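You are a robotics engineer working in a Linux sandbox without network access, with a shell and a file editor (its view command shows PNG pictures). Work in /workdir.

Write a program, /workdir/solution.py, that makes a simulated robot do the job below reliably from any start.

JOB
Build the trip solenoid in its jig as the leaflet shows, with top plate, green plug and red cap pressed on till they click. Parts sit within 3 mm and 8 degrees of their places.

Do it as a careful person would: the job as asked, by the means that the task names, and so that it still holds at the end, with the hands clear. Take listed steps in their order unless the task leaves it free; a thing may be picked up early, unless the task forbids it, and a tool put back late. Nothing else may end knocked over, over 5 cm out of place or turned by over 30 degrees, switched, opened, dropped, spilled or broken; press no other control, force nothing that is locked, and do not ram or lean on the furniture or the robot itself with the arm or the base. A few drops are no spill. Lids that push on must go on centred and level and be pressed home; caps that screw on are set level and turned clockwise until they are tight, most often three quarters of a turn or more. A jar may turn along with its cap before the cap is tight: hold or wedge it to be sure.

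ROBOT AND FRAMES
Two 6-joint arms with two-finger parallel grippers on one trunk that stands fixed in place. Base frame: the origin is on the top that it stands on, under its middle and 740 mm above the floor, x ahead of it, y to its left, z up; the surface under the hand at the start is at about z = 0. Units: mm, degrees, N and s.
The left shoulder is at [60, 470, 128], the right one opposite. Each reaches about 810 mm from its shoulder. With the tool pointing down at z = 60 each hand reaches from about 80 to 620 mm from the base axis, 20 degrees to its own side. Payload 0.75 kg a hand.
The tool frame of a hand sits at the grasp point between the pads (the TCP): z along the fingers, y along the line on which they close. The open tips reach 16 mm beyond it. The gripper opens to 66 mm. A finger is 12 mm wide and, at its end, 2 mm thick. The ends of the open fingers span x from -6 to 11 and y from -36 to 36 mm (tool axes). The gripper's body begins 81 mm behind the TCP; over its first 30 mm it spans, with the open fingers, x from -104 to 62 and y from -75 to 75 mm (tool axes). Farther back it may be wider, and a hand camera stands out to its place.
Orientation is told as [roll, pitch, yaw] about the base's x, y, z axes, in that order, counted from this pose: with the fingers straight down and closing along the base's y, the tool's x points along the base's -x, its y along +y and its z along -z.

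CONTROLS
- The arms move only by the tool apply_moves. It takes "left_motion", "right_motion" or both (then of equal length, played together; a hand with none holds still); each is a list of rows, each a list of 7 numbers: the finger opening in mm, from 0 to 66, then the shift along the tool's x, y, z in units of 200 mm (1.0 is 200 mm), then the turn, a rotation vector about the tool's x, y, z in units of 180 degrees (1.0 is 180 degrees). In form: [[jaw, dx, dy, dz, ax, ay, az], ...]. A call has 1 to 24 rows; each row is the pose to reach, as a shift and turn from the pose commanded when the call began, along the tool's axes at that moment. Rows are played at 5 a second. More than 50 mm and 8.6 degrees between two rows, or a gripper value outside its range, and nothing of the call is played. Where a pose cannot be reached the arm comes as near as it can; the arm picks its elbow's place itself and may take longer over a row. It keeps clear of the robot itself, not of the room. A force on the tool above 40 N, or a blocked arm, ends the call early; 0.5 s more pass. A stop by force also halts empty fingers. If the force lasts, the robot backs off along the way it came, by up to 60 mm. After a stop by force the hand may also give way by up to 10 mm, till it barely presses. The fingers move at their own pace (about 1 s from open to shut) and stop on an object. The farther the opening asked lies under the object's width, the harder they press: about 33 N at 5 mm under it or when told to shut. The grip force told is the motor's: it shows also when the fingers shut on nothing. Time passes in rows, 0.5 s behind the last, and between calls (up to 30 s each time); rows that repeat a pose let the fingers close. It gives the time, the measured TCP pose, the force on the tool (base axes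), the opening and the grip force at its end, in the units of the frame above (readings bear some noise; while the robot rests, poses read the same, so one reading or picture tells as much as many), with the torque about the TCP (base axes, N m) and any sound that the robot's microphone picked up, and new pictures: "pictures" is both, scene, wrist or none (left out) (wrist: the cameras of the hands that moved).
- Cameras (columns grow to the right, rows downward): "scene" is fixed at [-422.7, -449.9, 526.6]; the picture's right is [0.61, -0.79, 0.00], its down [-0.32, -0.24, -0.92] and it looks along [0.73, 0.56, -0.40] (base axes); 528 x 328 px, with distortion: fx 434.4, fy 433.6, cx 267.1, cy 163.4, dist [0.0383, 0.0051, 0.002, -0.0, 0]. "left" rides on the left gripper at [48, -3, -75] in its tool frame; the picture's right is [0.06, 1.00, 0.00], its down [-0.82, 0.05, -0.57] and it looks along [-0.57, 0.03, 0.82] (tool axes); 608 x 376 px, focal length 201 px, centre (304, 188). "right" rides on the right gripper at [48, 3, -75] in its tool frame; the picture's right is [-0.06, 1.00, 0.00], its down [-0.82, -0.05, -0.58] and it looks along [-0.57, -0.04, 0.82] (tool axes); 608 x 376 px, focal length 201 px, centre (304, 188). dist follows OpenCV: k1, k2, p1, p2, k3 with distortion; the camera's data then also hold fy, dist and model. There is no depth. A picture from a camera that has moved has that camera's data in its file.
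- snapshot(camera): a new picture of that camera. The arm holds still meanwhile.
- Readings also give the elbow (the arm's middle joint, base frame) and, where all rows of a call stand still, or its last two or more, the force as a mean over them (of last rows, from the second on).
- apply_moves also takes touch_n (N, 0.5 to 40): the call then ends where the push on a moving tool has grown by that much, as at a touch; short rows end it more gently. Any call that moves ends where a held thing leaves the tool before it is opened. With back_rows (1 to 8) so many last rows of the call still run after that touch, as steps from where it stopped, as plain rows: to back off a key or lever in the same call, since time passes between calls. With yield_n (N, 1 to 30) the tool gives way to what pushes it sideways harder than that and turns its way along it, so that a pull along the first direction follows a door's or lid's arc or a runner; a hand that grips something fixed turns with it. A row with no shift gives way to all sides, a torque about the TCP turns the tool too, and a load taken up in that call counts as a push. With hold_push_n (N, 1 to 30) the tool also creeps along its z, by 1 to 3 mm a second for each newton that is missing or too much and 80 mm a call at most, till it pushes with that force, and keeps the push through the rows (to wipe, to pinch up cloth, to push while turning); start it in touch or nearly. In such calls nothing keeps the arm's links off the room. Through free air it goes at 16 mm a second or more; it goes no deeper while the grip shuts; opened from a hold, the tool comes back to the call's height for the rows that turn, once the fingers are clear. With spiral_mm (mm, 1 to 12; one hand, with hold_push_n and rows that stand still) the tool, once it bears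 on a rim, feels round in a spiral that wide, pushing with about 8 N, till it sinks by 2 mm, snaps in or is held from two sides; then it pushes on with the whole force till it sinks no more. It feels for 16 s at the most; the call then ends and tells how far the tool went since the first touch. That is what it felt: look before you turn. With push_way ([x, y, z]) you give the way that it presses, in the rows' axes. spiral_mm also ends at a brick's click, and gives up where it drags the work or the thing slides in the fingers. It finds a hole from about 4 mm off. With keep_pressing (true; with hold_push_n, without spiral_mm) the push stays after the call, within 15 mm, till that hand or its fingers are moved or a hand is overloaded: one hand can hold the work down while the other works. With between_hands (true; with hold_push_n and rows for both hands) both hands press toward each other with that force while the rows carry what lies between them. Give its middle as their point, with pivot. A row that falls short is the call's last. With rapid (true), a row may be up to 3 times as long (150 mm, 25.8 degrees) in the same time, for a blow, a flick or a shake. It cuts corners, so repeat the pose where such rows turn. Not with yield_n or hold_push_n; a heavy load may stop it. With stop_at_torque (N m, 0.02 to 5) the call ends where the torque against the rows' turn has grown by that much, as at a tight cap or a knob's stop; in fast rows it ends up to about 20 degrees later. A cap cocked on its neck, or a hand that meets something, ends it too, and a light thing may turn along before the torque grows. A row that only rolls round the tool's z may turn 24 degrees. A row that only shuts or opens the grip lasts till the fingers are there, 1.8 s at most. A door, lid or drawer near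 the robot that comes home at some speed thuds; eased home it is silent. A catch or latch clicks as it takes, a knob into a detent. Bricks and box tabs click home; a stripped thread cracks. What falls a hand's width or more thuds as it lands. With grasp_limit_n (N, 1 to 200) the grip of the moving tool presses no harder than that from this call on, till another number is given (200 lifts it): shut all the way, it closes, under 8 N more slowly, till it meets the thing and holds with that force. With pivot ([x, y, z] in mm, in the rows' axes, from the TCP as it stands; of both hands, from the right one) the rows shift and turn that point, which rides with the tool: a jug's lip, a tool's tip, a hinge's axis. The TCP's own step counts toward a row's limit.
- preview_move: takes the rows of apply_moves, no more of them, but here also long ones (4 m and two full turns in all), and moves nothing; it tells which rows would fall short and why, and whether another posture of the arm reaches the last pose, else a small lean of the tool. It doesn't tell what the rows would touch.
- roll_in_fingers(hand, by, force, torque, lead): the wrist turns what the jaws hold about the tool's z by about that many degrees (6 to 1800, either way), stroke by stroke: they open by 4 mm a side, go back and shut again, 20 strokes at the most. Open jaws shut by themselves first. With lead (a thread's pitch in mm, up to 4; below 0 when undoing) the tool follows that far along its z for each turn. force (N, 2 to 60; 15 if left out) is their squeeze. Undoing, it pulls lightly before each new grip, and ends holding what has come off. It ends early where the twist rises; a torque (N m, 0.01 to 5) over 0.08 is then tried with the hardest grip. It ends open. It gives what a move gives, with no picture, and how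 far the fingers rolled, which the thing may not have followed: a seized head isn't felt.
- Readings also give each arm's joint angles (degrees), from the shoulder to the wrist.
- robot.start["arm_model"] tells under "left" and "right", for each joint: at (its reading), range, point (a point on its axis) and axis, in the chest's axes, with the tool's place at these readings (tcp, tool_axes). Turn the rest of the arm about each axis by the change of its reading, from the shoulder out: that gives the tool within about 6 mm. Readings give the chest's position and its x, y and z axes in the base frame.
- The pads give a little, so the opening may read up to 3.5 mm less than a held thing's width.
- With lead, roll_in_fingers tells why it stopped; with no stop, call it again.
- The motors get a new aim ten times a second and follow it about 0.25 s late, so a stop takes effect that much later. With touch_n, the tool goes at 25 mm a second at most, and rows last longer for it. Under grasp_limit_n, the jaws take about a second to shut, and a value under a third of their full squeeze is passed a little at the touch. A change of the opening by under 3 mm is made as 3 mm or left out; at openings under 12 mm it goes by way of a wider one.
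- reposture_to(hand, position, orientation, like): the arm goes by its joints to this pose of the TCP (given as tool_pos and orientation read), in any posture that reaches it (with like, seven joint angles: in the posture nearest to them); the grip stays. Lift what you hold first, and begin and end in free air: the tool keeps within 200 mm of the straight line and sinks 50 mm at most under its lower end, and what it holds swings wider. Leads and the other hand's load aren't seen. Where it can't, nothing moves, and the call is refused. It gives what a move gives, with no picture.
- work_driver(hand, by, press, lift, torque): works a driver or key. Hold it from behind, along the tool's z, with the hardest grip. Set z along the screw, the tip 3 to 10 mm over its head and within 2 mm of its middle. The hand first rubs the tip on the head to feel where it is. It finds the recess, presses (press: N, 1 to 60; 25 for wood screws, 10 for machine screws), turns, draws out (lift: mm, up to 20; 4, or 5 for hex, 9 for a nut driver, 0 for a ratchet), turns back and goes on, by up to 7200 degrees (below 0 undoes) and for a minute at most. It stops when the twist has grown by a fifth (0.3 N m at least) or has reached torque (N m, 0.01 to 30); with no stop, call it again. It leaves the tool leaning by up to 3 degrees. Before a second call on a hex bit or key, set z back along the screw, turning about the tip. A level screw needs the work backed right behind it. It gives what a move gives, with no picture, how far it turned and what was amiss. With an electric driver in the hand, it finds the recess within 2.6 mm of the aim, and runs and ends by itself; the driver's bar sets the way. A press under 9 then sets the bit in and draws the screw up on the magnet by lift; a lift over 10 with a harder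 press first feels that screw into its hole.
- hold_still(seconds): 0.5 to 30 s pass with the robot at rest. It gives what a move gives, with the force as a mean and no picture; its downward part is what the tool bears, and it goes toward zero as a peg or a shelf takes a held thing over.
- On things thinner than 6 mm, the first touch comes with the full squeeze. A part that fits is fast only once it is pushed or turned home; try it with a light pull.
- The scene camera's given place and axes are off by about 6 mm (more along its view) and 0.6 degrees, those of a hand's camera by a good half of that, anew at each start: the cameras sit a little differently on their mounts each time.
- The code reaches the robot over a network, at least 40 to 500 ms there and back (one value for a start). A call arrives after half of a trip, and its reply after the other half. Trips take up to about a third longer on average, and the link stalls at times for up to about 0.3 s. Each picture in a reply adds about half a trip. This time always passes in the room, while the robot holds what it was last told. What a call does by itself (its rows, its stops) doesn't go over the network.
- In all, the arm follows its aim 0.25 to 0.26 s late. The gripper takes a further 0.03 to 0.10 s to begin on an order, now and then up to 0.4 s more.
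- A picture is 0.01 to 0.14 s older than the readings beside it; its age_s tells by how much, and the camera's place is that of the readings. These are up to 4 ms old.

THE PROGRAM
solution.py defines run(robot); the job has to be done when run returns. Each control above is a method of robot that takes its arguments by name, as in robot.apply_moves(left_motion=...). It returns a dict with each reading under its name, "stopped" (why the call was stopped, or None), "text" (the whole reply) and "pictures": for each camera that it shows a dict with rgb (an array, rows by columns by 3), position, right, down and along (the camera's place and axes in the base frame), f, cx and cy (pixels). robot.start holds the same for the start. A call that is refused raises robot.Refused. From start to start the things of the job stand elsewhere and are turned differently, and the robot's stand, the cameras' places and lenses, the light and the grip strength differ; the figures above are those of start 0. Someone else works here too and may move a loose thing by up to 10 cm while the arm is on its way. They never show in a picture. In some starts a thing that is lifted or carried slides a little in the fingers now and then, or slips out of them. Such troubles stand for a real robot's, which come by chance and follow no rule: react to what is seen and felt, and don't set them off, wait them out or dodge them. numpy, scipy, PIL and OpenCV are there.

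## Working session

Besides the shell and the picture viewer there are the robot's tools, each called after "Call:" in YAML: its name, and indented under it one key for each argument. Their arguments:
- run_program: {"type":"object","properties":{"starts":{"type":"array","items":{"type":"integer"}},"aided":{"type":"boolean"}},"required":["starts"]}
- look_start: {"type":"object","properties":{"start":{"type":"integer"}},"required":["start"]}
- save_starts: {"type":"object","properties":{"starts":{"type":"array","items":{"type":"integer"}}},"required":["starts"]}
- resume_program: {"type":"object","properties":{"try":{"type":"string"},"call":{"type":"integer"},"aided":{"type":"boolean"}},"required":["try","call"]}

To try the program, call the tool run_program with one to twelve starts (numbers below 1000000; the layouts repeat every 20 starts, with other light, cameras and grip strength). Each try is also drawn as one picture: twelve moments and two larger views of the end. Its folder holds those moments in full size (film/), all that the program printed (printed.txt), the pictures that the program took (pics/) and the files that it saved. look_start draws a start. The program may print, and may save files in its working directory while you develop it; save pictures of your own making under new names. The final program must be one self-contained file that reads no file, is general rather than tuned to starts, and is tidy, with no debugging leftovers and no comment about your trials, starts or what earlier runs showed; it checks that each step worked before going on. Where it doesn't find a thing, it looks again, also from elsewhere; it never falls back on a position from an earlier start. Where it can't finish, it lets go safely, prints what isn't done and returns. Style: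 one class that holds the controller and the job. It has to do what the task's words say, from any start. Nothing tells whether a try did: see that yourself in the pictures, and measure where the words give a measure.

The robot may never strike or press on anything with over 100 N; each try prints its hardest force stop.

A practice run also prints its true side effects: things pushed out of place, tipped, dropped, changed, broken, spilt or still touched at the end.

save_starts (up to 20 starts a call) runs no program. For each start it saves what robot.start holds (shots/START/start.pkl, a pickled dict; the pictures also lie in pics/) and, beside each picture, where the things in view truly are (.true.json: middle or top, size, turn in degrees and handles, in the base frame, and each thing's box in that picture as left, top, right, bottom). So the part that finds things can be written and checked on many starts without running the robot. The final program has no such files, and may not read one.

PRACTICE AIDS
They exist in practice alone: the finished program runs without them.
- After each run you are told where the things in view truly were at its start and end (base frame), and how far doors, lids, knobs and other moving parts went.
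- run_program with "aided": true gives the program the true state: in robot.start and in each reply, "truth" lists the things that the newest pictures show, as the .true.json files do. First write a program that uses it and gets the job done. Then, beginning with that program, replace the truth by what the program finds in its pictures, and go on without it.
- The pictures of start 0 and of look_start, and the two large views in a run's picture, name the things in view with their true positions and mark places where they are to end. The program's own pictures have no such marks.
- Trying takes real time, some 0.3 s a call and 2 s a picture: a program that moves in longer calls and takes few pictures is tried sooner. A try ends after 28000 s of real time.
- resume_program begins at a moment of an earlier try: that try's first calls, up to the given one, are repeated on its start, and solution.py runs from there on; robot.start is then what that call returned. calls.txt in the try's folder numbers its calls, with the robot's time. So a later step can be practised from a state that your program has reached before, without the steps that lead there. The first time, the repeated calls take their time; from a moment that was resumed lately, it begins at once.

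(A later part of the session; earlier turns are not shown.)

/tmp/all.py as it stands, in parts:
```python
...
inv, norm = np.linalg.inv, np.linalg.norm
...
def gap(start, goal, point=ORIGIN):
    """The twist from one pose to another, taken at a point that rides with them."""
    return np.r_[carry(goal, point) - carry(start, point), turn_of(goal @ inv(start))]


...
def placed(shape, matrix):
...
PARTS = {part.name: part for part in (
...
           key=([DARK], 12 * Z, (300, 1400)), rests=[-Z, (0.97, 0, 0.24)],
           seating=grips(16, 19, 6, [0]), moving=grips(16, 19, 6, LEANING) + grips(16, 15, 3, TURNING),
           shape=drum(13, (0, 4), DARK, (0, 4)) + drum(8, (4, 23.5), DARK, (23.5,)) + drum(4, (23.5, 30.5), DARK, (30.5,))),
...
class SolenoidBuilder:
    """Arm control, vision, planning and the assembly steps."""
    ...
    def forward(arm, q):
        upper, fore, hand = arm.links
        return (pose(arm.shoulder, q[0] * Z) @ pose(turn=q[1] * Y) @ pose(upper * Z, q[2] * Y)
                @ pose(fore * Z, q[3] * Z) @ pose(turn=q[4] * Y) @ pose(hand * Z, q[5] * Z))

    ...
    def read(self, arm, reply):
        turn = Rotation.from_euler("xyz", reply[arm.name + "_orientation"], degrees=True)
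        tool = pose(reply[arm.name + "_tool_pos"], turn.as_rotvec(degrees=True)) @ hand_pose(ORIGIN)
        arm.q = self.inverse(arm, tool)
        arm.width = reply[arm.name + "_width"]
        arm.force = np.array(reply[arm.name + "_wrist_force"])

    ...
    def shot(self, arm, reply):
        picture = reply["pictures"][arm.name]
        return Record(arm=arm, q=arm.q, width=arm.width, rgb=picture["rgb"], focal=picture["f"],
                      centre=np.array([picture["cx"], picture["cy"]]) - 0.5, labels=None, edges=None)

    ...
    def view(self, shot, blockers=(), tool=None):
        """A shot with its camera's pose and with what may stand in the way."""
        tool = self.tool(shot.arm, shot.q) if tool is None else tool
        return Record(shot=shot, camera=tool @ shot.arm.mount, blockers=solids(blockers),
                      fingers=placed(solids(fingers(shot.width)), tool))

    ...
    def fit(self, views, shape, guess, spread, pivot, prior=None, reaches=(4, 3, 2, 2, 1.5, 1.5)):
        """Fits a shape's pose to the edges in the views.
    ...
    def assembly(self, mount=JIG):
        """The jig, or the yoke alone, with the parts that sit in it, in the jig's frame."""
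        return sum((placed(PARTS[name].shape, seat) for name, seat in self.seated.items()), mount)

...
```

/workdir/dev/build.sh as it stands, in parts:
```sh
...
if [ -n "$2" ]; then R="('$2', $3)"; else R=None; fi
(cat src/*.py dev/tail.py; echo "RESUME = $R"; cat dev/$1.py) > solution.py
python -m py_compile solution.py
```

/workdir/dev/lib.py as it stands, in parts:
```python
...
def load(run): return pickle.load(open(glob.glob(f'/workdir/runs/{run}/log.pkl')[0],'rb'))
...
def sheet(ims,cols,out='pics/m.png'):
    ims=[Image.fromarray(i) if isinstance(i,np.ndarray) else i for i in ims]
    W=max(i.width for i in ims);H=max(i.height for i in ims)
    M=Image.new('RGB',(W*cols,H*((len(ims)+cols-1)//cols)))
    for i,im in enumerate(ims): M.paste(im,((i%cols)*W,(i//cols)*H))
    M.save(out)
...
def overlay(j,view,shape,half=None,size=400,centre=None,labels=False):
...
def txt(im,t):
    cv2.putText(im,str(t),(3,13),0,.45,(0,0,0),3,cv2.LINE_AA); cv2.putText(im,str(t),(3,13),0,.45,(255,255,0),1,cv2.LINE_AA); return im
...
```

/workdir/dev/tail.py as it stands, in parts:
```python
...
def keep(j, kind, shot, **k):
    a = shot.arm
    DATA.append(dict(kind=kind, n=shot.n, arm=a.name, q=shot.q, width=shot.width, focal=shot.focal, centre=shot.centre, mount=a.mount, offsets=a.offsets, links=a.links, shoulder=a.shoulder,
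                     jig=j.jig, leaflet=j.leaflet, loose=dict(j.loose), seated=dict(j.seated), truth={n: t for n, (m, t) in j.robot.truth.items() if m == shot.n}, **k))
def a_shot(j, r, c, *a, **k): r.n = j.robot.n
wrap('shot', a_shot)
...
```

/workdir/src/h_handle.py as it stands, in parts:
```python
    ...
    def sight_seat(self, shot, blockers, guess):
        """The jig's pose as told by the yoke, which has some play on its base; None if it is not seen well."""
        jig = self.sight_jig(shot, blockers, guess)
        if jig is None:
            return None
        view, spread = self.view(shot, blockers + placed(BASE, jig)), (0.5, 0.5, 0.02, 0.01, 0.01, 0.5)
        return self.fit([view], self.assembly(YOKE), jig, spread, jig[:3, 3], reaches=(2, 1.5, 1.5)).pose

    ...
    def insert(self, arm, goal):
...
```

```bash
cd /workdir && cat >> dev/lib.py <<'E'
ST=None
def data(pattern,kinds=None,names=None):
    """yields (run, record, builder, shot) from data.pkl files"""
    global ST
    ST=ST or load('011_start21')[0]
    for f in sorted(sum((glob.glob(f'runs/{p}/data.pkl') for p in pattern.split()),[])):
        run=f.split('/')[1]
        for d in pickle.load(open(f,'rb'))[0]:
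            if kinds and d['kind'] not in kinds or names and d['name'] not in names: continue
            j=SolenoidBuilder(Record(start=ST)); a=[a for a in j.arms if a.name==d['arm']][0]
            a.mount,a.offsets,a.links,a.shoulder,a.q,a.width=d['mount'],d['offsets'],d['links'],d['shoulder'],d['q'],d['width']
            j.jig,j.leaflet,j.loose,j.seated=d['jig'],d['leaflet'],d['loose'],{n:PARTS[n].seat for n in d['seated']}
            rgb=np.array(Image.open(f"runs/{run}/pics/{d['n']:03d}_{a.name}.png").convert('RGB'))
            yield run,Record(**d),j,Record(arm=a,q=a.q,width=a.width,rgb=rgb,focal=d['focal'],centre=d['centre'],labels=None,edges=None,n=d['n'])
E
cat > dev/v5.py <<'E'
exec(open('/workdir/dev/lib.py').read())
ims=[]
for run,d,j,s in data('020*',['injig'],sys.argv[1].split(',')):
    p=PARTS[d.name]; jig=j.sight_seat(s,placed(p.shape,j.jig@p.seat),j.jig); v=j.view(s,placed(j.assembly(),jig))
    f=j.fit([v],p.shape,jig@p.seat,(1,1,.02,.1,.1,1),(jig@p.seat)[:3,3],None,(2,2,1.5,1.5))
    ims.append(txt(overlay(j,v,placed(p.shape,f.pose),size=450),f'{run[4:]} {d.n} {d.name} {f.support:.2f} {gap(jig@p.seat,f.pose)[:2]}'))
sheet(ims,4)
E
python dev/v5.py core,spring,plunger,cap
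```

```text
Traceback (most recent call last):
ValueError: not enough values to unpack (expected 2, got 0)

During handling of the above exception, another exception occurred:

Traceback (most recent call last):
  File "/workdir/dev/v5.py", line 4, in <module>
    p=PARTS[d.name]; jig=j.sight_seat(s,placed(p.shape,j.jig@p.seat),j.jig); v=j.view(s,placed(j.assembly(),jig))
                                                                                        ~~~~~~^^^^^^^^^^^^^^^^^^
  File "<string>", line 120, in placed
numpy.linalg.LinAlgError: 0-dimensional array given. Array must be at least two-dimensional
```

View /workdir/pics/m.png

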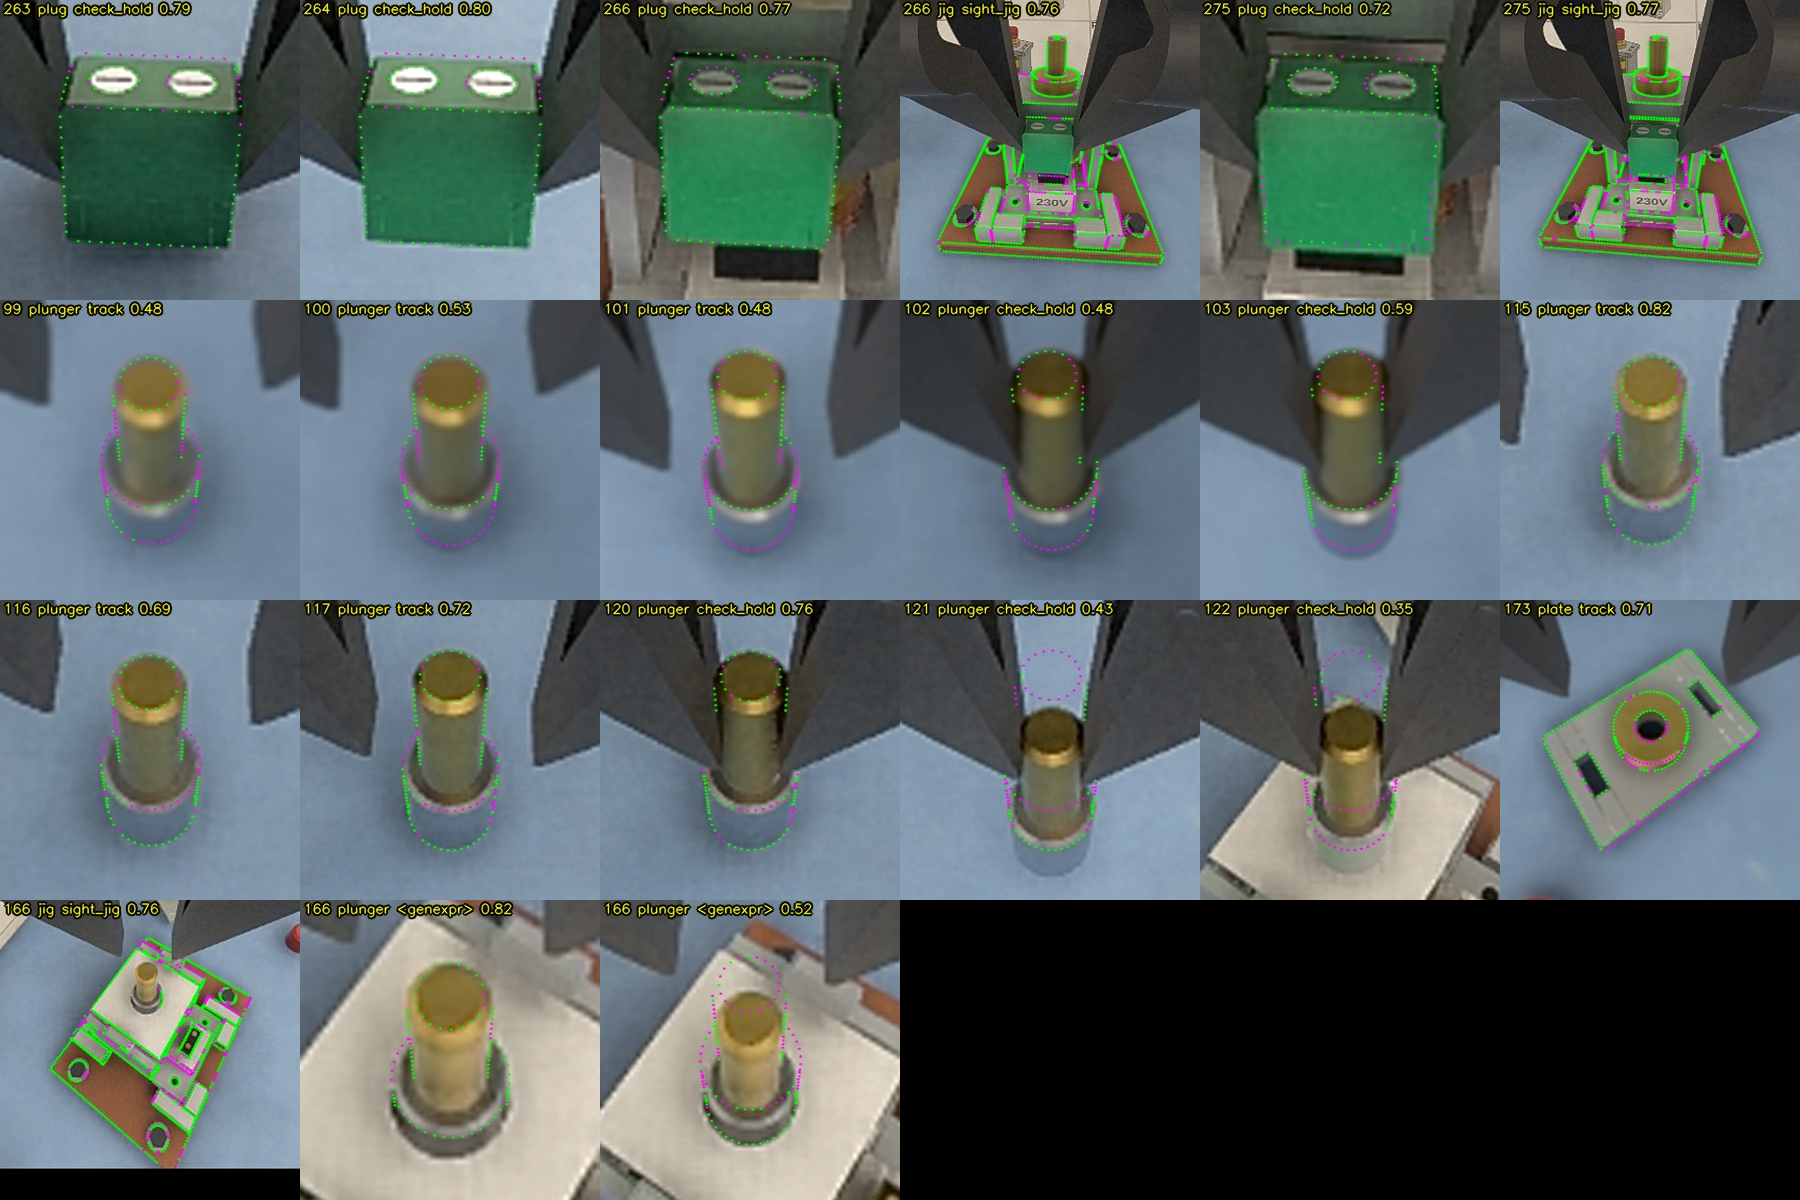

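```bash
cd /workdir && rm -f pics/m.png; cat > /tmp/t.py <<'E'
exec(open('/workdir/dev/lib.py').read())
for run,d,j,s in data('020*',['injig']):
    p=PARTS[d.name]; jig=j.sight_seat(s,placed(p.shape,j.jig@p.seat),j.jig)
    print(run,d.n,d.name,jig is not None,list(j.seated), s.rgb.shape)
E
python /tmp/t.py; ls runs/020_start0/pics | sed -n 30,60p | tr '\n' ' '
```

```text
020_start0 44 core False [] (376, 608, 3)
027_right.png 029_right.json 029_right.png 030_right.json 030_right.png 032_right.json 032_right.png 033_right.json 033_right.png 037_left.json 037_left.png 038_left.json 038_left.png 040_left.json 040_left.png 042_left.json 042_left.png 044_left.json 044_left.png 045_left.json 045_left.png 055_left.json 055_left.png 062_left.json 062_left.png 065_right.json 065_right.png 066_right.json 066_right.png 068_right.json 068_right.png Traceback (most recent call last):
  File "/tmp/t.py", line 2, in <module>
    for run,d,j,s in data('020*',['injig']):
                     ~~~~^^^^^^^^^^^^^^^^^^
  File "<string>", line 63, in data
    fp = builtins.open(filename, "rb")
FileNotFoundError: [Errno 2] No such file or directory: 'runs/020_start0/pics/081_left.png'
```

```bash
cd /workdir && cat runs/020_start0/pics/044_left.json | head -c 600; echo; ls runs/020_start0/pics | grep -c "png"; ls runs/020_start0/pics | tail -4; grep -c . runs/020_start0/calls.txt; python - <<'E'
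import pickle,sys
sys.path.insert(0,'/workdir')
D=pickle.load(open('/workdir/runs/020_start0/data.pkl','rb'))[0]
print([(d['n'],d['arm'][0]) for d in D[:24]])
E
```

```text
{"position": [226.5, 53.2, 131.5], "right": [0.2492, 0.9671, 0.0509], "down": [0.7776, -0.2311, 0.5848], "along": [0.5773, -0.1061, -0.8096], "f": 201.1, "cx": 304.0, "cy": 188.0, "age_s": 0.051}
128
401_left.json
401_left.png
410_left.json
410_left.png
359
[(25, 'l'), (26, 'l'), (27, 'l'), (29, 'l'), (30, 'l'), (31, 'l'), (38, 'l'), (44, 'l'), (46, 'r'), (47, 'r'), (48, 'r'), (51, 'r'), (52, 'r'), (53, 'r'), (60, 'r'), (62, 'l'), (63, 'l'), (64, 'l'), (65, 'l'), (66, 'l'), (67, 'l'), (76, 'l'), (81, 'l'), (82, 'l')]
```

```bash
cd /workdir && python - <<'E'
s=open('dev/lib.py').read()
s=s[:s.index("ST=None")]+'''ST=None
def data(pattern,kinds=None,names=None):
    """yields (run, record, builder, shot) from data.pkl files"""
    global ST
    ST=ST or load('011_start21')[0]
    for f in sorted(sum((glob.glob(f'runs/{p}/data.pkl') for p in pattern.split()),[])):
        run=f.split('/')[1]
        files=[x for x in sorted(glob.glob(f'runs/{run}/pics/*.json'),key=lambda x:int(os.path.basename(x).split('_')[0])) if 'scene' not in x and 'true' not in x and not os.path.basename(x).startswith('000')]
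        pos=np.array([json.load(open(x))['position'] for x in files]); k=-1; last=None
        j0=SolenoidBuilder(Record(start=ST))
        for d in pickle.load(open(f,'rb'))[0]:
            if 'k' in d: k=d['k']
            elif d['n']!=last:
                a=[a for a in j0.arms if a.name==d['arm']][0]; e=norm(pos-(j0.forward(a,d['q'])@a.mount)[:3,3],axis=1); e[:k+1]=999
                k=int(np.argmax(e<e.min()+.15)); last=d['n']
            if kinds and d['kind'] not in kinds or names and d['name'] not in names: continue
            j=SolenoidBuilder(Record(start=ST)); a=[a for a in j.arms if a.name==d['arm']][0]
            a.mount,a.offsets,a.links,a.shoulder,a.q,a.width=d['mount'],d['offsets'],d['links'],d['shoulder'],d['q'],d['width']
            j.jig,j.leaflet,j.loose,j.seated=d['jig'],d['leaflet'],d['loose'],{n:PARTS[n].seat for n in d['seated']}
            rgb=np.array(Image.open(files[k][:-4]+'png').convert('RGB'))
            yield run,Record(**d),j,Record(arm=a,q=a.q,width=a.width,rgb=rgb,focal=d['focal'],centre=d['centre'],labels=None,edges=None,n=d['n'])
'''
open('dev/lib.py','w').write(s)
s=open('dev/tail.py').read()
s=s.replace("def a_shot(j, r, c, *a, **k): r.n = j.robot.n","SHOTS = []\ndef a_shot(j, r, c, *a, **k): r.n = j.robot.n; r.k = len(SHOTS); SHOTS.append(0)").replace("kind=kind, n=shot.n,","kind=kind, n=shot.n, k=shot.k,")
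open('dev/tail.py','w').write(s)
E
python dev/v5.py core,spring,plunger,cap
```

```text
Traceback (most recent call last):
ValueError: not enough values to unpack (expected 2, got 0)

During handling of the above exception, another exception occurred:

Traceback (most recent call last):
  File "/workdir/dev/v5.py", line 4, in <module>
    p=PARTS[d.name]; jig=j.sight_seat(s,placed(p.shape,j.jig@p.seat),j.jig); v=j.view(s,placed(j.assembly(),jig))
                                                                                        ~~~~~~^^^^^^^^^^^^^^^^^^
  File "<string>", line 120, in placed
numpy.linalg.LinAlgError: 0-dimensional array given. Array must be at least two-dimensional
```

View /workdir/pics/m.png

```text
The path /workdir/pics/m.png does not exist. Please provide a valid path.
```

```bash
cd /workdir && cat > /tmp/t.py <<'E'
exec(open('/workdir/dev/lib.py').read())
ST=load('011_start21')[0]; j0=SolenoidBuilder(Record(start=ST)); run='020_start0'
files=[x for x in sorted(glob.glob(f'runs/{run}/pics/*.json')) if 'scene' not in x and 'true' not in x]
pos=np.array([json.load(open(x))['position'] for x in files])
print(len(files),[os.path.basename(x)[:5] for x in files])
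for d in pickle.load(open(f'runs/{run}/data.pkl','rb'))[0][:14]:
    a=[a for a in j0.arms if a.name==d['arm']][0]; e=norm(pos-(j0.forward(a,d['q'])@a.mount)[:3,3],axis=1)
    print(d['n'],d['kind'],files[e.argmin()][-14:],np.sort(e)[:3])
E
python /tmp/t.py
```

```text
127 ['000_l', '000_r', '008_l', '009_l', '011_l', '012_l', '014_l', '015_l', '017_l', '018_l', '023_r', '024_r', '026_r', '027_r', '029_r', '030_r', '032_r', '033_r', '037_l', '038_l', '040_l', '042_l', '044_l', '045_l', '055_l', '062_l', '065_r', '066_r', '068_r', '071_r', '072_r', '074_r', '082_r', '085_l', '087_l', '088_l', '089_l', '090_l', '092_l', '102_l', '108_l', '109_l', '114_l', '115_l', '117_l', '118_l', '119_l', '120_l', '123_l', '125_l', '128_l', '139_l', '142_r', '143_r', '144_r', '147_r', '148_r', '149_r', '157_r', '159_l', '160_l', '162_l', '164_l', '165_l', '166_l', '179_l', '187_l', '189_r', '190_r', '192_r', '198_r', '199_r', '200_r', '208_r', '210_l', '212_l', '213_l', '217_l', '218_l', '219_l', '221_l', '228_l', '232_l', '247_l', '263_l', '278_l', '281_r', '282_r', '283_r', '284_r', '286_r', '287_r', '288_r', '297_r', '298_r', '301_r', '302_r', '303_r', '306_r', '307_r', '309_r', '317_r', '320_l', '321_l', '322_l', '324_l', '325_l', '327_l', '335_l', '346_l', '360_l', '367_l', '369_r', '371_r', '372_r', '373_r', '374_r', '375_r', '382_r', '384_l', '386_l', '387_l', '389_l', '390_l', '391_l', '401_l', '410_l']
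25 track /037_left.json [ 0.69 13.   16.76]
26 track /038_left.json [ 1.    4.41 16.35]
27 track /042_left.json [ 0.73  0.93 19.21]
29 hold /042_left.json [ 0.72  1.53 19.61]
30 hold /044_left.json [ 0.9   5.63 13.28]
31 hold /045_left.json [1.06 6.78 8.64]
38 hold /055_left.json [ 1.32 16.52 34.06]
44 injig /062_left.json [ 1.44 10.51 14.81]
46 track 065_right.json [ 0.7  23.15 32.18]
47 track 066_right.json [ 0.55  9.93 18.38]
48 track 068_right.json [ 0.76  2.57 19.66]
51 hold 071_right.json [ 0.48  3.55 22.21]
52 hold 072_right.json [ 0.58  9.02 24.14]
53 hold 074_right.json [0.82 2.15 9.39]
```

```bash
cd /workdir; ls; wc -l src/*; cat src/a_geometry.py src/b_consts.py
```

```text
__pycache__
dev
pics
runs
shots
solution.py
src
start0
  226 src/a_geometry.py
   90 src/b_consts.py
  167 src/c_arms.py
  250 src/d_vision.py
  163 src/e_find.py
  100 src/f_motion.py
   97 src/g_plan.py
  195 src/h_handle.py
   81 src/i_job.py
 1369 total
"""Builds the trip solenoid in its jig, guided by the two hand cameras.

Units are millimetres and degrees. A pose is a 4 x 4 matrix, a twist is a shift followed by a
rotation vector, and a shape is a list of convex pieces and of edges.
"""
import itertools
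from types import SimpleNamespace as Record

import cv2
import numpy as np
from scipy.optimize import least_squares
from scipy.spatial import ConvexHull
from scipy.spatial.transform import Rotation

inv, norm = np.linalg.inv, np.linalg.norm
X, Y, Z = np.eye(3)
ORIGIN = np.zeros(3)
MAT, RED, GREEN, YELLOW, ORANGE, DARK, PALE, STEEL, MIRROR = range(9)
HIDDEN = 7


# ---------------------------------------------------------------------------------- poses

def pose(position=ORIGIN, turn=ORIGIN):
    matrix = np.eye(4)
    matrix[:3, :3] = cv2.Rodrigues(np.radians(turn, dtype=float))[0]
    matrix[:3, 3] = position
    return matrix


def turn_of(matrix):
    return np.degrees(cv2.Rodrigues(matrix[:3, :3])[0].ravel())


def carry(matrix, points):
    return np.asarray(points) @ matrix[:3, :3].T + matrix[:3, 3]


def nudged(matrix, twist, pivot):
    return pose(pivot + twist[:3], twist[3:]) @ pose(-pivot) @ matrix


def gap(start, goal, point=ORIGIN):
    """The twist from one pose to another, taken at a point that rides with them."""
    return np.r_[carry(goal, point) - carry(start, point), turn_of(goal @ inv(start))]


def angle(a, b):
    return np.degrees(np.arctan2(norm(np.cross(a, b)), np.dot(a, b)))


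def swing(a, b):
    """The least rotation that takes direction a to direction b."""
    axis = np.cross(a, b)
    return pose(turn=angle(a, b) * (axis / norm(axis) if norm(axis) > 1e-9 else Y))


def grid(x, y, z, step):
    """Points this far apart that fill a box of these half sizes."""
    axes = [np.arange(-int(half / step), int(half / step) + 1) * float(step) for half in (x, y, z)]
    return np.array(list(itertools.product(*axes)))


def cloud(xs, ys, zs, step):
    """Points at most this far apart that fill a box, its faces included."""
    axes = [np.linspace(low, high, int(np.ceil((high - low) / step)) + 1) for low, high in (xs, ys, zs)]
    return np.array(list(itertools.product(*axes)))


def hand_pose(position, yaw=0.0, pitch=0.0):
    return pose(position, yaw * Z) @ pose(turn=(180 + pitch) * Y)


# --------------------------------------------------------------------------------- shapes

def piece(corners=None, colour=None, points=(), tangents=(), barrel=None):
    planes = None
    if corners is not None:
        corners = np.array(corners, float)
        planes = np.unique(ConvexHull(corners).equations.round(6), axis=0)
    return [Record(corners=corners, planes=planes, colour=colour, barrel=barrel,
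                   points=np.reshape(points, (-1, 3)), tangents=np.reshape(tangents, (-1, 3)))]


def stroke(start, end):
    length = norm(np.subtract(end, start))
    points = np.linspace(start, end, max(3, int(length / 1.5) + 1))[1:-1]
    return points, np.tile(np.subtract(end, start) / length, (len(points), 1))


def lines(*corners):
    points, tangents = zip(*map(stroke, corners, corners[1:]))
    return piece(points=np.vstack(points), tangents=np.vstack(tangents))


def circle(count):
    angles = np.arange(count) * 2 * np.pi / count
    return np.c_[np.cos(angles), np.sin(angles), np.zeros(count)]


def ring(radius, z, x=0.0, y=0.0):
    spokes = circle(max(12, int(5 * radius)))
    return piece(points=radius * spokes + (x, y, z), tangents=np.cross(Z, spokes))


def block(xs, ys, zs, colour=PALE, outline=True):
    corners = np.array(list(itertools.product(xs, ys, zs)), float)
    edges = [stroke(a, b) for a, b in itertools.combinations(corners, 2) if (a != b).sum() == 1]
    return piece(corners, colour, *(map(np.vstack, zip(*edges)) if outline else ()))


def drum(radius, zs, colour, rims=(), sides=True, x=0.0, y=0.0):
    ends = np.array([(x, y, z) for z in zs], float)
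    corners = np.vstack([radius * circle(20) + end for end in ends])
    shape = piece(corners, colour, barrel=(ends, radius) if sides else None)
    return sum((ring(radius, z, x, y) for z in rims), shape)


def placed(shape, matrix):
    back, moved = inv(matrix), []
    for item in shape:
        solid = item.planes is not None
        moved.append(Record(
            corners=carry(matrix, item.corners) if solid else None,
            planes=item.planes @ back if solid else None, colour=item.colour,
            barrel=item.barrel and (carry(matrix, item.barrel[0]), item.barrel[1]),
            points=carry(matrix, item.points), tangents=item.tangents @ matrix[:3, :3].T))
    return moved


def solids(shape):
    return [item for item in shape if item.planes is not None]


def corners_of(shape):
    return np.vstack([item.corners for item in solids(shape)])


def edges_of(shape, viewpoint):
    """Points and tangents along a shape's edges, with the outlines of its round sides."""
    edges = [(item.points, item.tangents) for item in shape]
    for ends, radius in (item.barrel for item in shape if item.barrel):
        axis = (ends[1] - ends[0]) / norm(ends[1] - ends[0])
        across = np.cross(axis, viewpoint - ends[0])
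        cosine = radius / max(norm(across), radius)
        across /= norm(across) + 1e-9
        for side in (1, -1):
            spoke = cosine * np.cross(across, axis) + side * np.sqrt(1 - cosine ** 2) * across
            edges.append(stroke(*(ends + radius * spoke)))
    return map(np.vstack, zip(*edges))


def first_hit(shape, viewpoint, rays, shrink=0.0):
    """How far along each ray the shape is met, in ray lengths, and its colour there."""
    depth, colour = np.full(len(rays), np.inf), np.full(len(rays), MAT)
    for item in solids(shape):
        slope = item.planes[:, :3] @ rays.T + 1e-12
        reach = -(item.planes @ np.r_[viewpoint, 1] + shrink)[:, None] / slope
        enter = np.where(slope < 0, reach, 0).max(0)
        hit = (enter < np.where(slope > 0, reach, np.inf).min(0)) & (enter < depth)
        depth[hit], colour[hit] = enter[hit], item.colour
    return depth, colour


def distance(shape, points):
    """A lower bound on the distance of the nearest point from the shape."""
    return min(((item.planes[:, :3] @ points.T + item.planes[:, 3:]).max(0).min()
                for item in solids(shape)), default=np.inf)


def base_shape():
    """The jig's base. Its origin is on the table under the solenoid's axis."""
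    shape = block((-53.1, 36.3), (-56.8, 56.8), (-0.4, 8), ORANGE)
    for side in (1, -1):
        for xs in ((-51.5, -27.1), (9.4, 34.3)):
            shape += block(xs, (28.5 * side, 36.4 * side), (8, 19.7))
        for xs in ((-51.5, -43.4), (26.6, 34.3)):
            shape += block(xs, (13.3 * side, 28.5 * side), (8, 19.7))
        for x in (-39.2, 20.7):
            shape += ring(5.7, 9, x, 48 * side)
            shape += drum(4.8, (9, 13), DARK, sides=False, x=x, y=48 * side)
    return shape


def yoke_shape():
    """The yoke as it lies in the jig, with its lip at -x."""
    shape = (block((-42, 21), (-27, 27), (8, 16), outline=False)
             + block((21.7, 25.4), (-21.8, 21.8), (16, 23)) + ring(13.35, 16))
    for z in (8, 16):
        shape += lines((-21, -27, z), (-42, -27, z), (-42, 27, z), (-21, 27, z))
    for side in (1, -1):
        wall = (21.8 * side, 27 * side)
        shape += block((-21, 21), wall, (16, 64.4)) + block((-7, 7), wall, (62, 72))
        shape += ring(2.25, 16, -33, 20 * side)
    return shape


def finger_shape():
    """The finger at +y of the tool frame when the hand is shut."""
    hull = [(x, y, 16.4) for x in (-2.6, 7.2) for y in (-0.2, 2.6)]
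    hull += [(-25.6, 6, -46.6), (19, 5, -38.6), (17.2, 23, -28.3), (-20, 23, -28.3),
             (-28, 8, -70), (21, 8, -70), (-28, 48, -70), (21, 48, -62)]
    return (piece(hull, DARK)
            + lines((3.2, 0.02, 16.15), (-2.16, 0.06, 16.26), (-25.01, 6.43, -46.59))
            + lines((7.8, 2.3, 15.3), (16.56, 21.57, -28.32))
            + lines((5.64, 6.25, -38.68), (13.3, 7.28, -47.07))
            + lines((10.99, 8.09, -55.13), (-2.02, 7.79, -55.22)))


def fingers(width):
    shape = placed(FINGER, pose(width / 2 * Y))
    return shape + placed(shape, np.diag([1.0, -1, 1, 1]))


def finger_points(width):
    points = FINGER_POINTS + width / 2 * Y
    return np.vstack([points, points * (1, -1, 1)])


BASE, YOKE = base_shape(), yoke_shape()
JIG = BASE + YOKE
FINGER = finger_shape()
FINGER_POINTS = np.vstack([cloud((-2.6 - 0.365 * up, 7.2 + 0.21 * up), (0, 2.6 + 0.46 * up), (16.4 - up,) * 2, 3 + up / 8)
                           for up in range(0, 86, 4)])
HAND_POINTS = np.vstack([cloud((-35, 35), (-75, 75), (-130, -75), 14), cloud((-104, -35), (-25, 25), (-135, -81), 14),
                         cloud((30, 62), (-20, 20), (-95, -65), 14), cloud((-40, 40), (-40, 40), (-240, -130), 20)])
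LEAFLET = piece([(x, y, z) for x, z in ((0, 0), (-4, 6), (128, 268), (140, 268), (200, 0)) for y in (-212, 212)], PALE)
POLE = (drum(50, (0, 75), DARK)
        + piece(np.vstack([42 * circle(12) + 75 * Z, 30 * circle(12) + (-130, 0, 600)]), DARK))


def spot(radius, z, colour, y=0.0):
    """A round hole or mark in a face."""
    return drum(radius, (z - 0.05, z + 0.05), colour, (z,), False, y=y)


def patch(xs, ys, z, colour=DARK):
    """An oblong hole in a face."""
    corners = [(xs[i], ys[k], z) for i, k in ((0, 0), (0, 1), (1, 1), (1, 0), (0, 0))]
    return block(xs, ys, (z - 0.05, z + 0.05), colour, False) + lines(*corners)


def grips(width, z, depth, pitches, yaws=(0,)):
    """Tool poses in a part's frame that put the fingertips this far past the point z on its axis."""
    return [Record(width=width, tool=hand_pose(z * Z, yaw, pitch) @ pose((-1.5, 0, depth - 16.2)))
            for yaw in yaws for pitch in pitches]


LEANING = (-20, 20)
TURNING = (-140, -130, -90, -50, -40, 40, 50, 90, 130, 140)

# The parts in the leaflet's order. A part's frame has the jig's axes when the part is seated, and
# its origin in the middle of its foot.
#   key: colours, place in the part and area of the patch that it is found by
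#   turns: how many turns about its axis leave it alike (0: round)
#   rests: which of its directions can point down on the table, the usual one first
#   gates: heights in the jig at which its foot has to find an opening
#   seating, moving: the grips for putting it in, and further ones for moving and turning it
PARTS = {part.name: part for part in (
    Record(name="core", seat=pose(12 * Z), gates=[16], hover=76, clicks=False, felt=True, turns=0,
           key=([DARK], 12 * Z, (300, 1400)), rests=[-Z, (0.97, 0, 0.24)],
           seating=grips(16, 19, 6, [0]), moving=grips(16, 19, 6, LEANING) + grips(16, 15, 3, TURNING),
           shape=drum(13, (0, 4), DARK, (0, 4)) + drum(8, (4, 23.5), DARK, (23.5,)) + drum(4, (23.5, 30.5), DARK, (30.5,))),
    Record(name="spring", seat=pose(36 * Z), gates=[43], hover=76, clicks=False, felt=True, turns=0,
           key=([DARK, PALE], 8 * Z, (50, 520)), rests=[-Z, X],
           seating=grips(14, 10, 4, [0]), moving=grips(14, 10, 4, LEANING) + grips(14, 9, 2, TURNING),
           shape=drum(7, (0, 15.7), STEEL, (0.3, 15.7)) + ring(5, 15.7) + ring(5, 0)),
    Record(name="coil", seat=pose(16 * Z), gates=[73, 52, 36], hover=82, clicks=False, felt=False, turns=1,
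           key=([YELLOW, ORANGE, RED], 30 * Z, (100, 2200)), rests=[-Z, X, Y, -Y, Z, (-0.93, 0, 0.37)],
           seating=grips(42, 34, 6, [0], (-90, 90)),
           moving=grips(42, 36, 6, LEANING + (0,), (0, 90, 180, 270)) + grips(42, 30, 4, TURNING, (0, 90, 180, 270)),
           shape=block((-21, 21), (-21, 21), (0, 3)) + block((-21, 21), (-21, 21), (45, 48))
           + drum(19, (3, 15), ORANGE) + drum(19.2, (15, 33), YELLOW, (15, 33)) + drum(19, (33, 45), ORANGE)
           + spot(8.4, 48, ORANGE) + spot(8.4, 0, ORANGE)
           + block((-39, -21), (-12, 12), (0, 16)) + block((-33.5, -27), (-7.75, 7.75), (16, 22), DARK)),
    Record(name="plunger", seat=pose(52 * Z), gates=[64], hover=80, clicks=False, felt=True, turns=0,
           key=([YELLOW], 35 * Z, (40, 600)), rests=[-Z, X],
           seating=grips(10, 40, 8, [0]), moving=grips(10, 40, 8, LEANING) + grips(16, 14, 3, TURNING),
           shape=drum(8, (0, 20), MIRROR, (0.3, 20)) + drum(5, (20, 47), YELLOW)
           + drum(4, (47, 48), YELLOW, (48,), False)),
    Record(name="plate", seat=pose(65 * Z), gates=[100, 92, 73], hover=109, clicks=True, felt=False, turns=2,
           key=([YELLOW], 14 * Z, (200, 1000)), rests=[-Z, Z],
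           seating=grips(25.6, 13, 3.5, [0], range(0, 180, 30)), moving=grips(25.6, 13, 2.5, LEANING, range(0, 180, 30)),
           shape=block((-21, 21), (-33, 33), (0, 8)) + drum(12.8, (8, 16), YELLOW, (8, 16)) + spot(5.5, 16, DARK)
           + spot(5.5, 0, DARK) + sum((patch((-7.5, 7.5), ys, z) for ys in ((-27.6, -21.4), (21.4, 27.6)) for z in (0, 8)), [])),
    Record(name="plug", seat=pose((-30.25, 0, 32)), gates=[38], hover=50, clicks=True, felt=True, turns=2,
           key=([GREEN], 11 * Z, (200, 1200)), rests=[X, -Z, Z, Y],
           seating=grips(22, 14, 4, [-25]), moving=grips(22, 13, 2, TURNING + LEANING + (0, 70, -70, 110, -110)),
           shape=block((-6.5, 6.5), (-11, 11), (0, 22), GREEN) + spot(3.2, 22, PALE, -5) + spot(3.2, 22, PALE, 5)
           + patch((-3.7, 3.7), (-8.2, 8.2), 0, GREEN)),
    Record(name="cap", seat=pose(90 * Z), gates=[100], hover=109, clicks=True, felt=True, turns=0,
           key=([RED], 10 * Z, (180, 900)), rests=[-Z, X, Z],
           seating=grips(20, 11, 4, [0]), moving=grips(20, 11, 4, LEANING) + grips(20, 9, 2, TURNING),
           shape=drum(10, (0, 16), RED, (0, 16)) + drum(8, (16, 18), RED, (18,), False) + spot(5.4, 0, DARK)))}

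OPEN = 66.0
PADS = np.array([2.0, 0, 12])
PECKS = [0.45 * np.sqrt(k) * np.array([np.cos(2.4 * k), np.sin(2.4 * k), 0]) for k in (0, *range(26))]
JOINT_RANGE = np.array([[-170, -90, 22, -150, 10, -170], [170, 79, 163, 150, 123, 170]])
FRICTION = np.array([0.1, 1.1, 0.27, 0.08, 0.1, 0.12])  # degrees of lead at which a joint moves
SCATTER = np.array([0.06, 0.14, 0.14, 0.09, 0.17, 0.08])  # degrees by which it misses its mark
STIFFNESS = np.array([0.75, 4.6, 4.0, 0.18, 0.65, 0.18])  # N m for each further degree
MAP_ORIGIN, MAP_SIZE = np.array([300, 900]), np.array([1200, 1800])

MAT_TONE = np.array([0.645, 0.73, 0.805], "f4")
# Rows: the colour that a surface has. Columns: the class that its pixels may be given.
RESEMBLANCE = np.array([
    [1.0, 0.0, 0.0, 0.0, 0.0, 0.1, 0.3, 0.0],
    [0.0, 1.0, 0.0, 0.0, 0.4, 0.2, 0.1, 0.0],
    [0.0, 0.0, 1.0, 0.1, 0.0, 0.3, 0.0, 0.0],
    [0.0, 0.0, 0.2, 1.0, 0.6, 0.3, 0.3, 0.0],
    [0.0, 0.9, 0.0, 0.6, 1.0, 0.8, 0.2, 0.0],
    [0.1, 0.3, 0.3, 0.1, 0.1, 1.0, 0.2, 0.0],
    [0.3, 0.0, 0.0, 0.3, 0.2, 0.3, 1.0, 0.0],
    [0.1, 0.0, 0.0, 0.1, 0.1, 0.9, 1.0, 0.0],
    [0.8, 0.0, 0.0, 0.2, 0.1, 0.8, 1.0, 0.0]], "f4")
```

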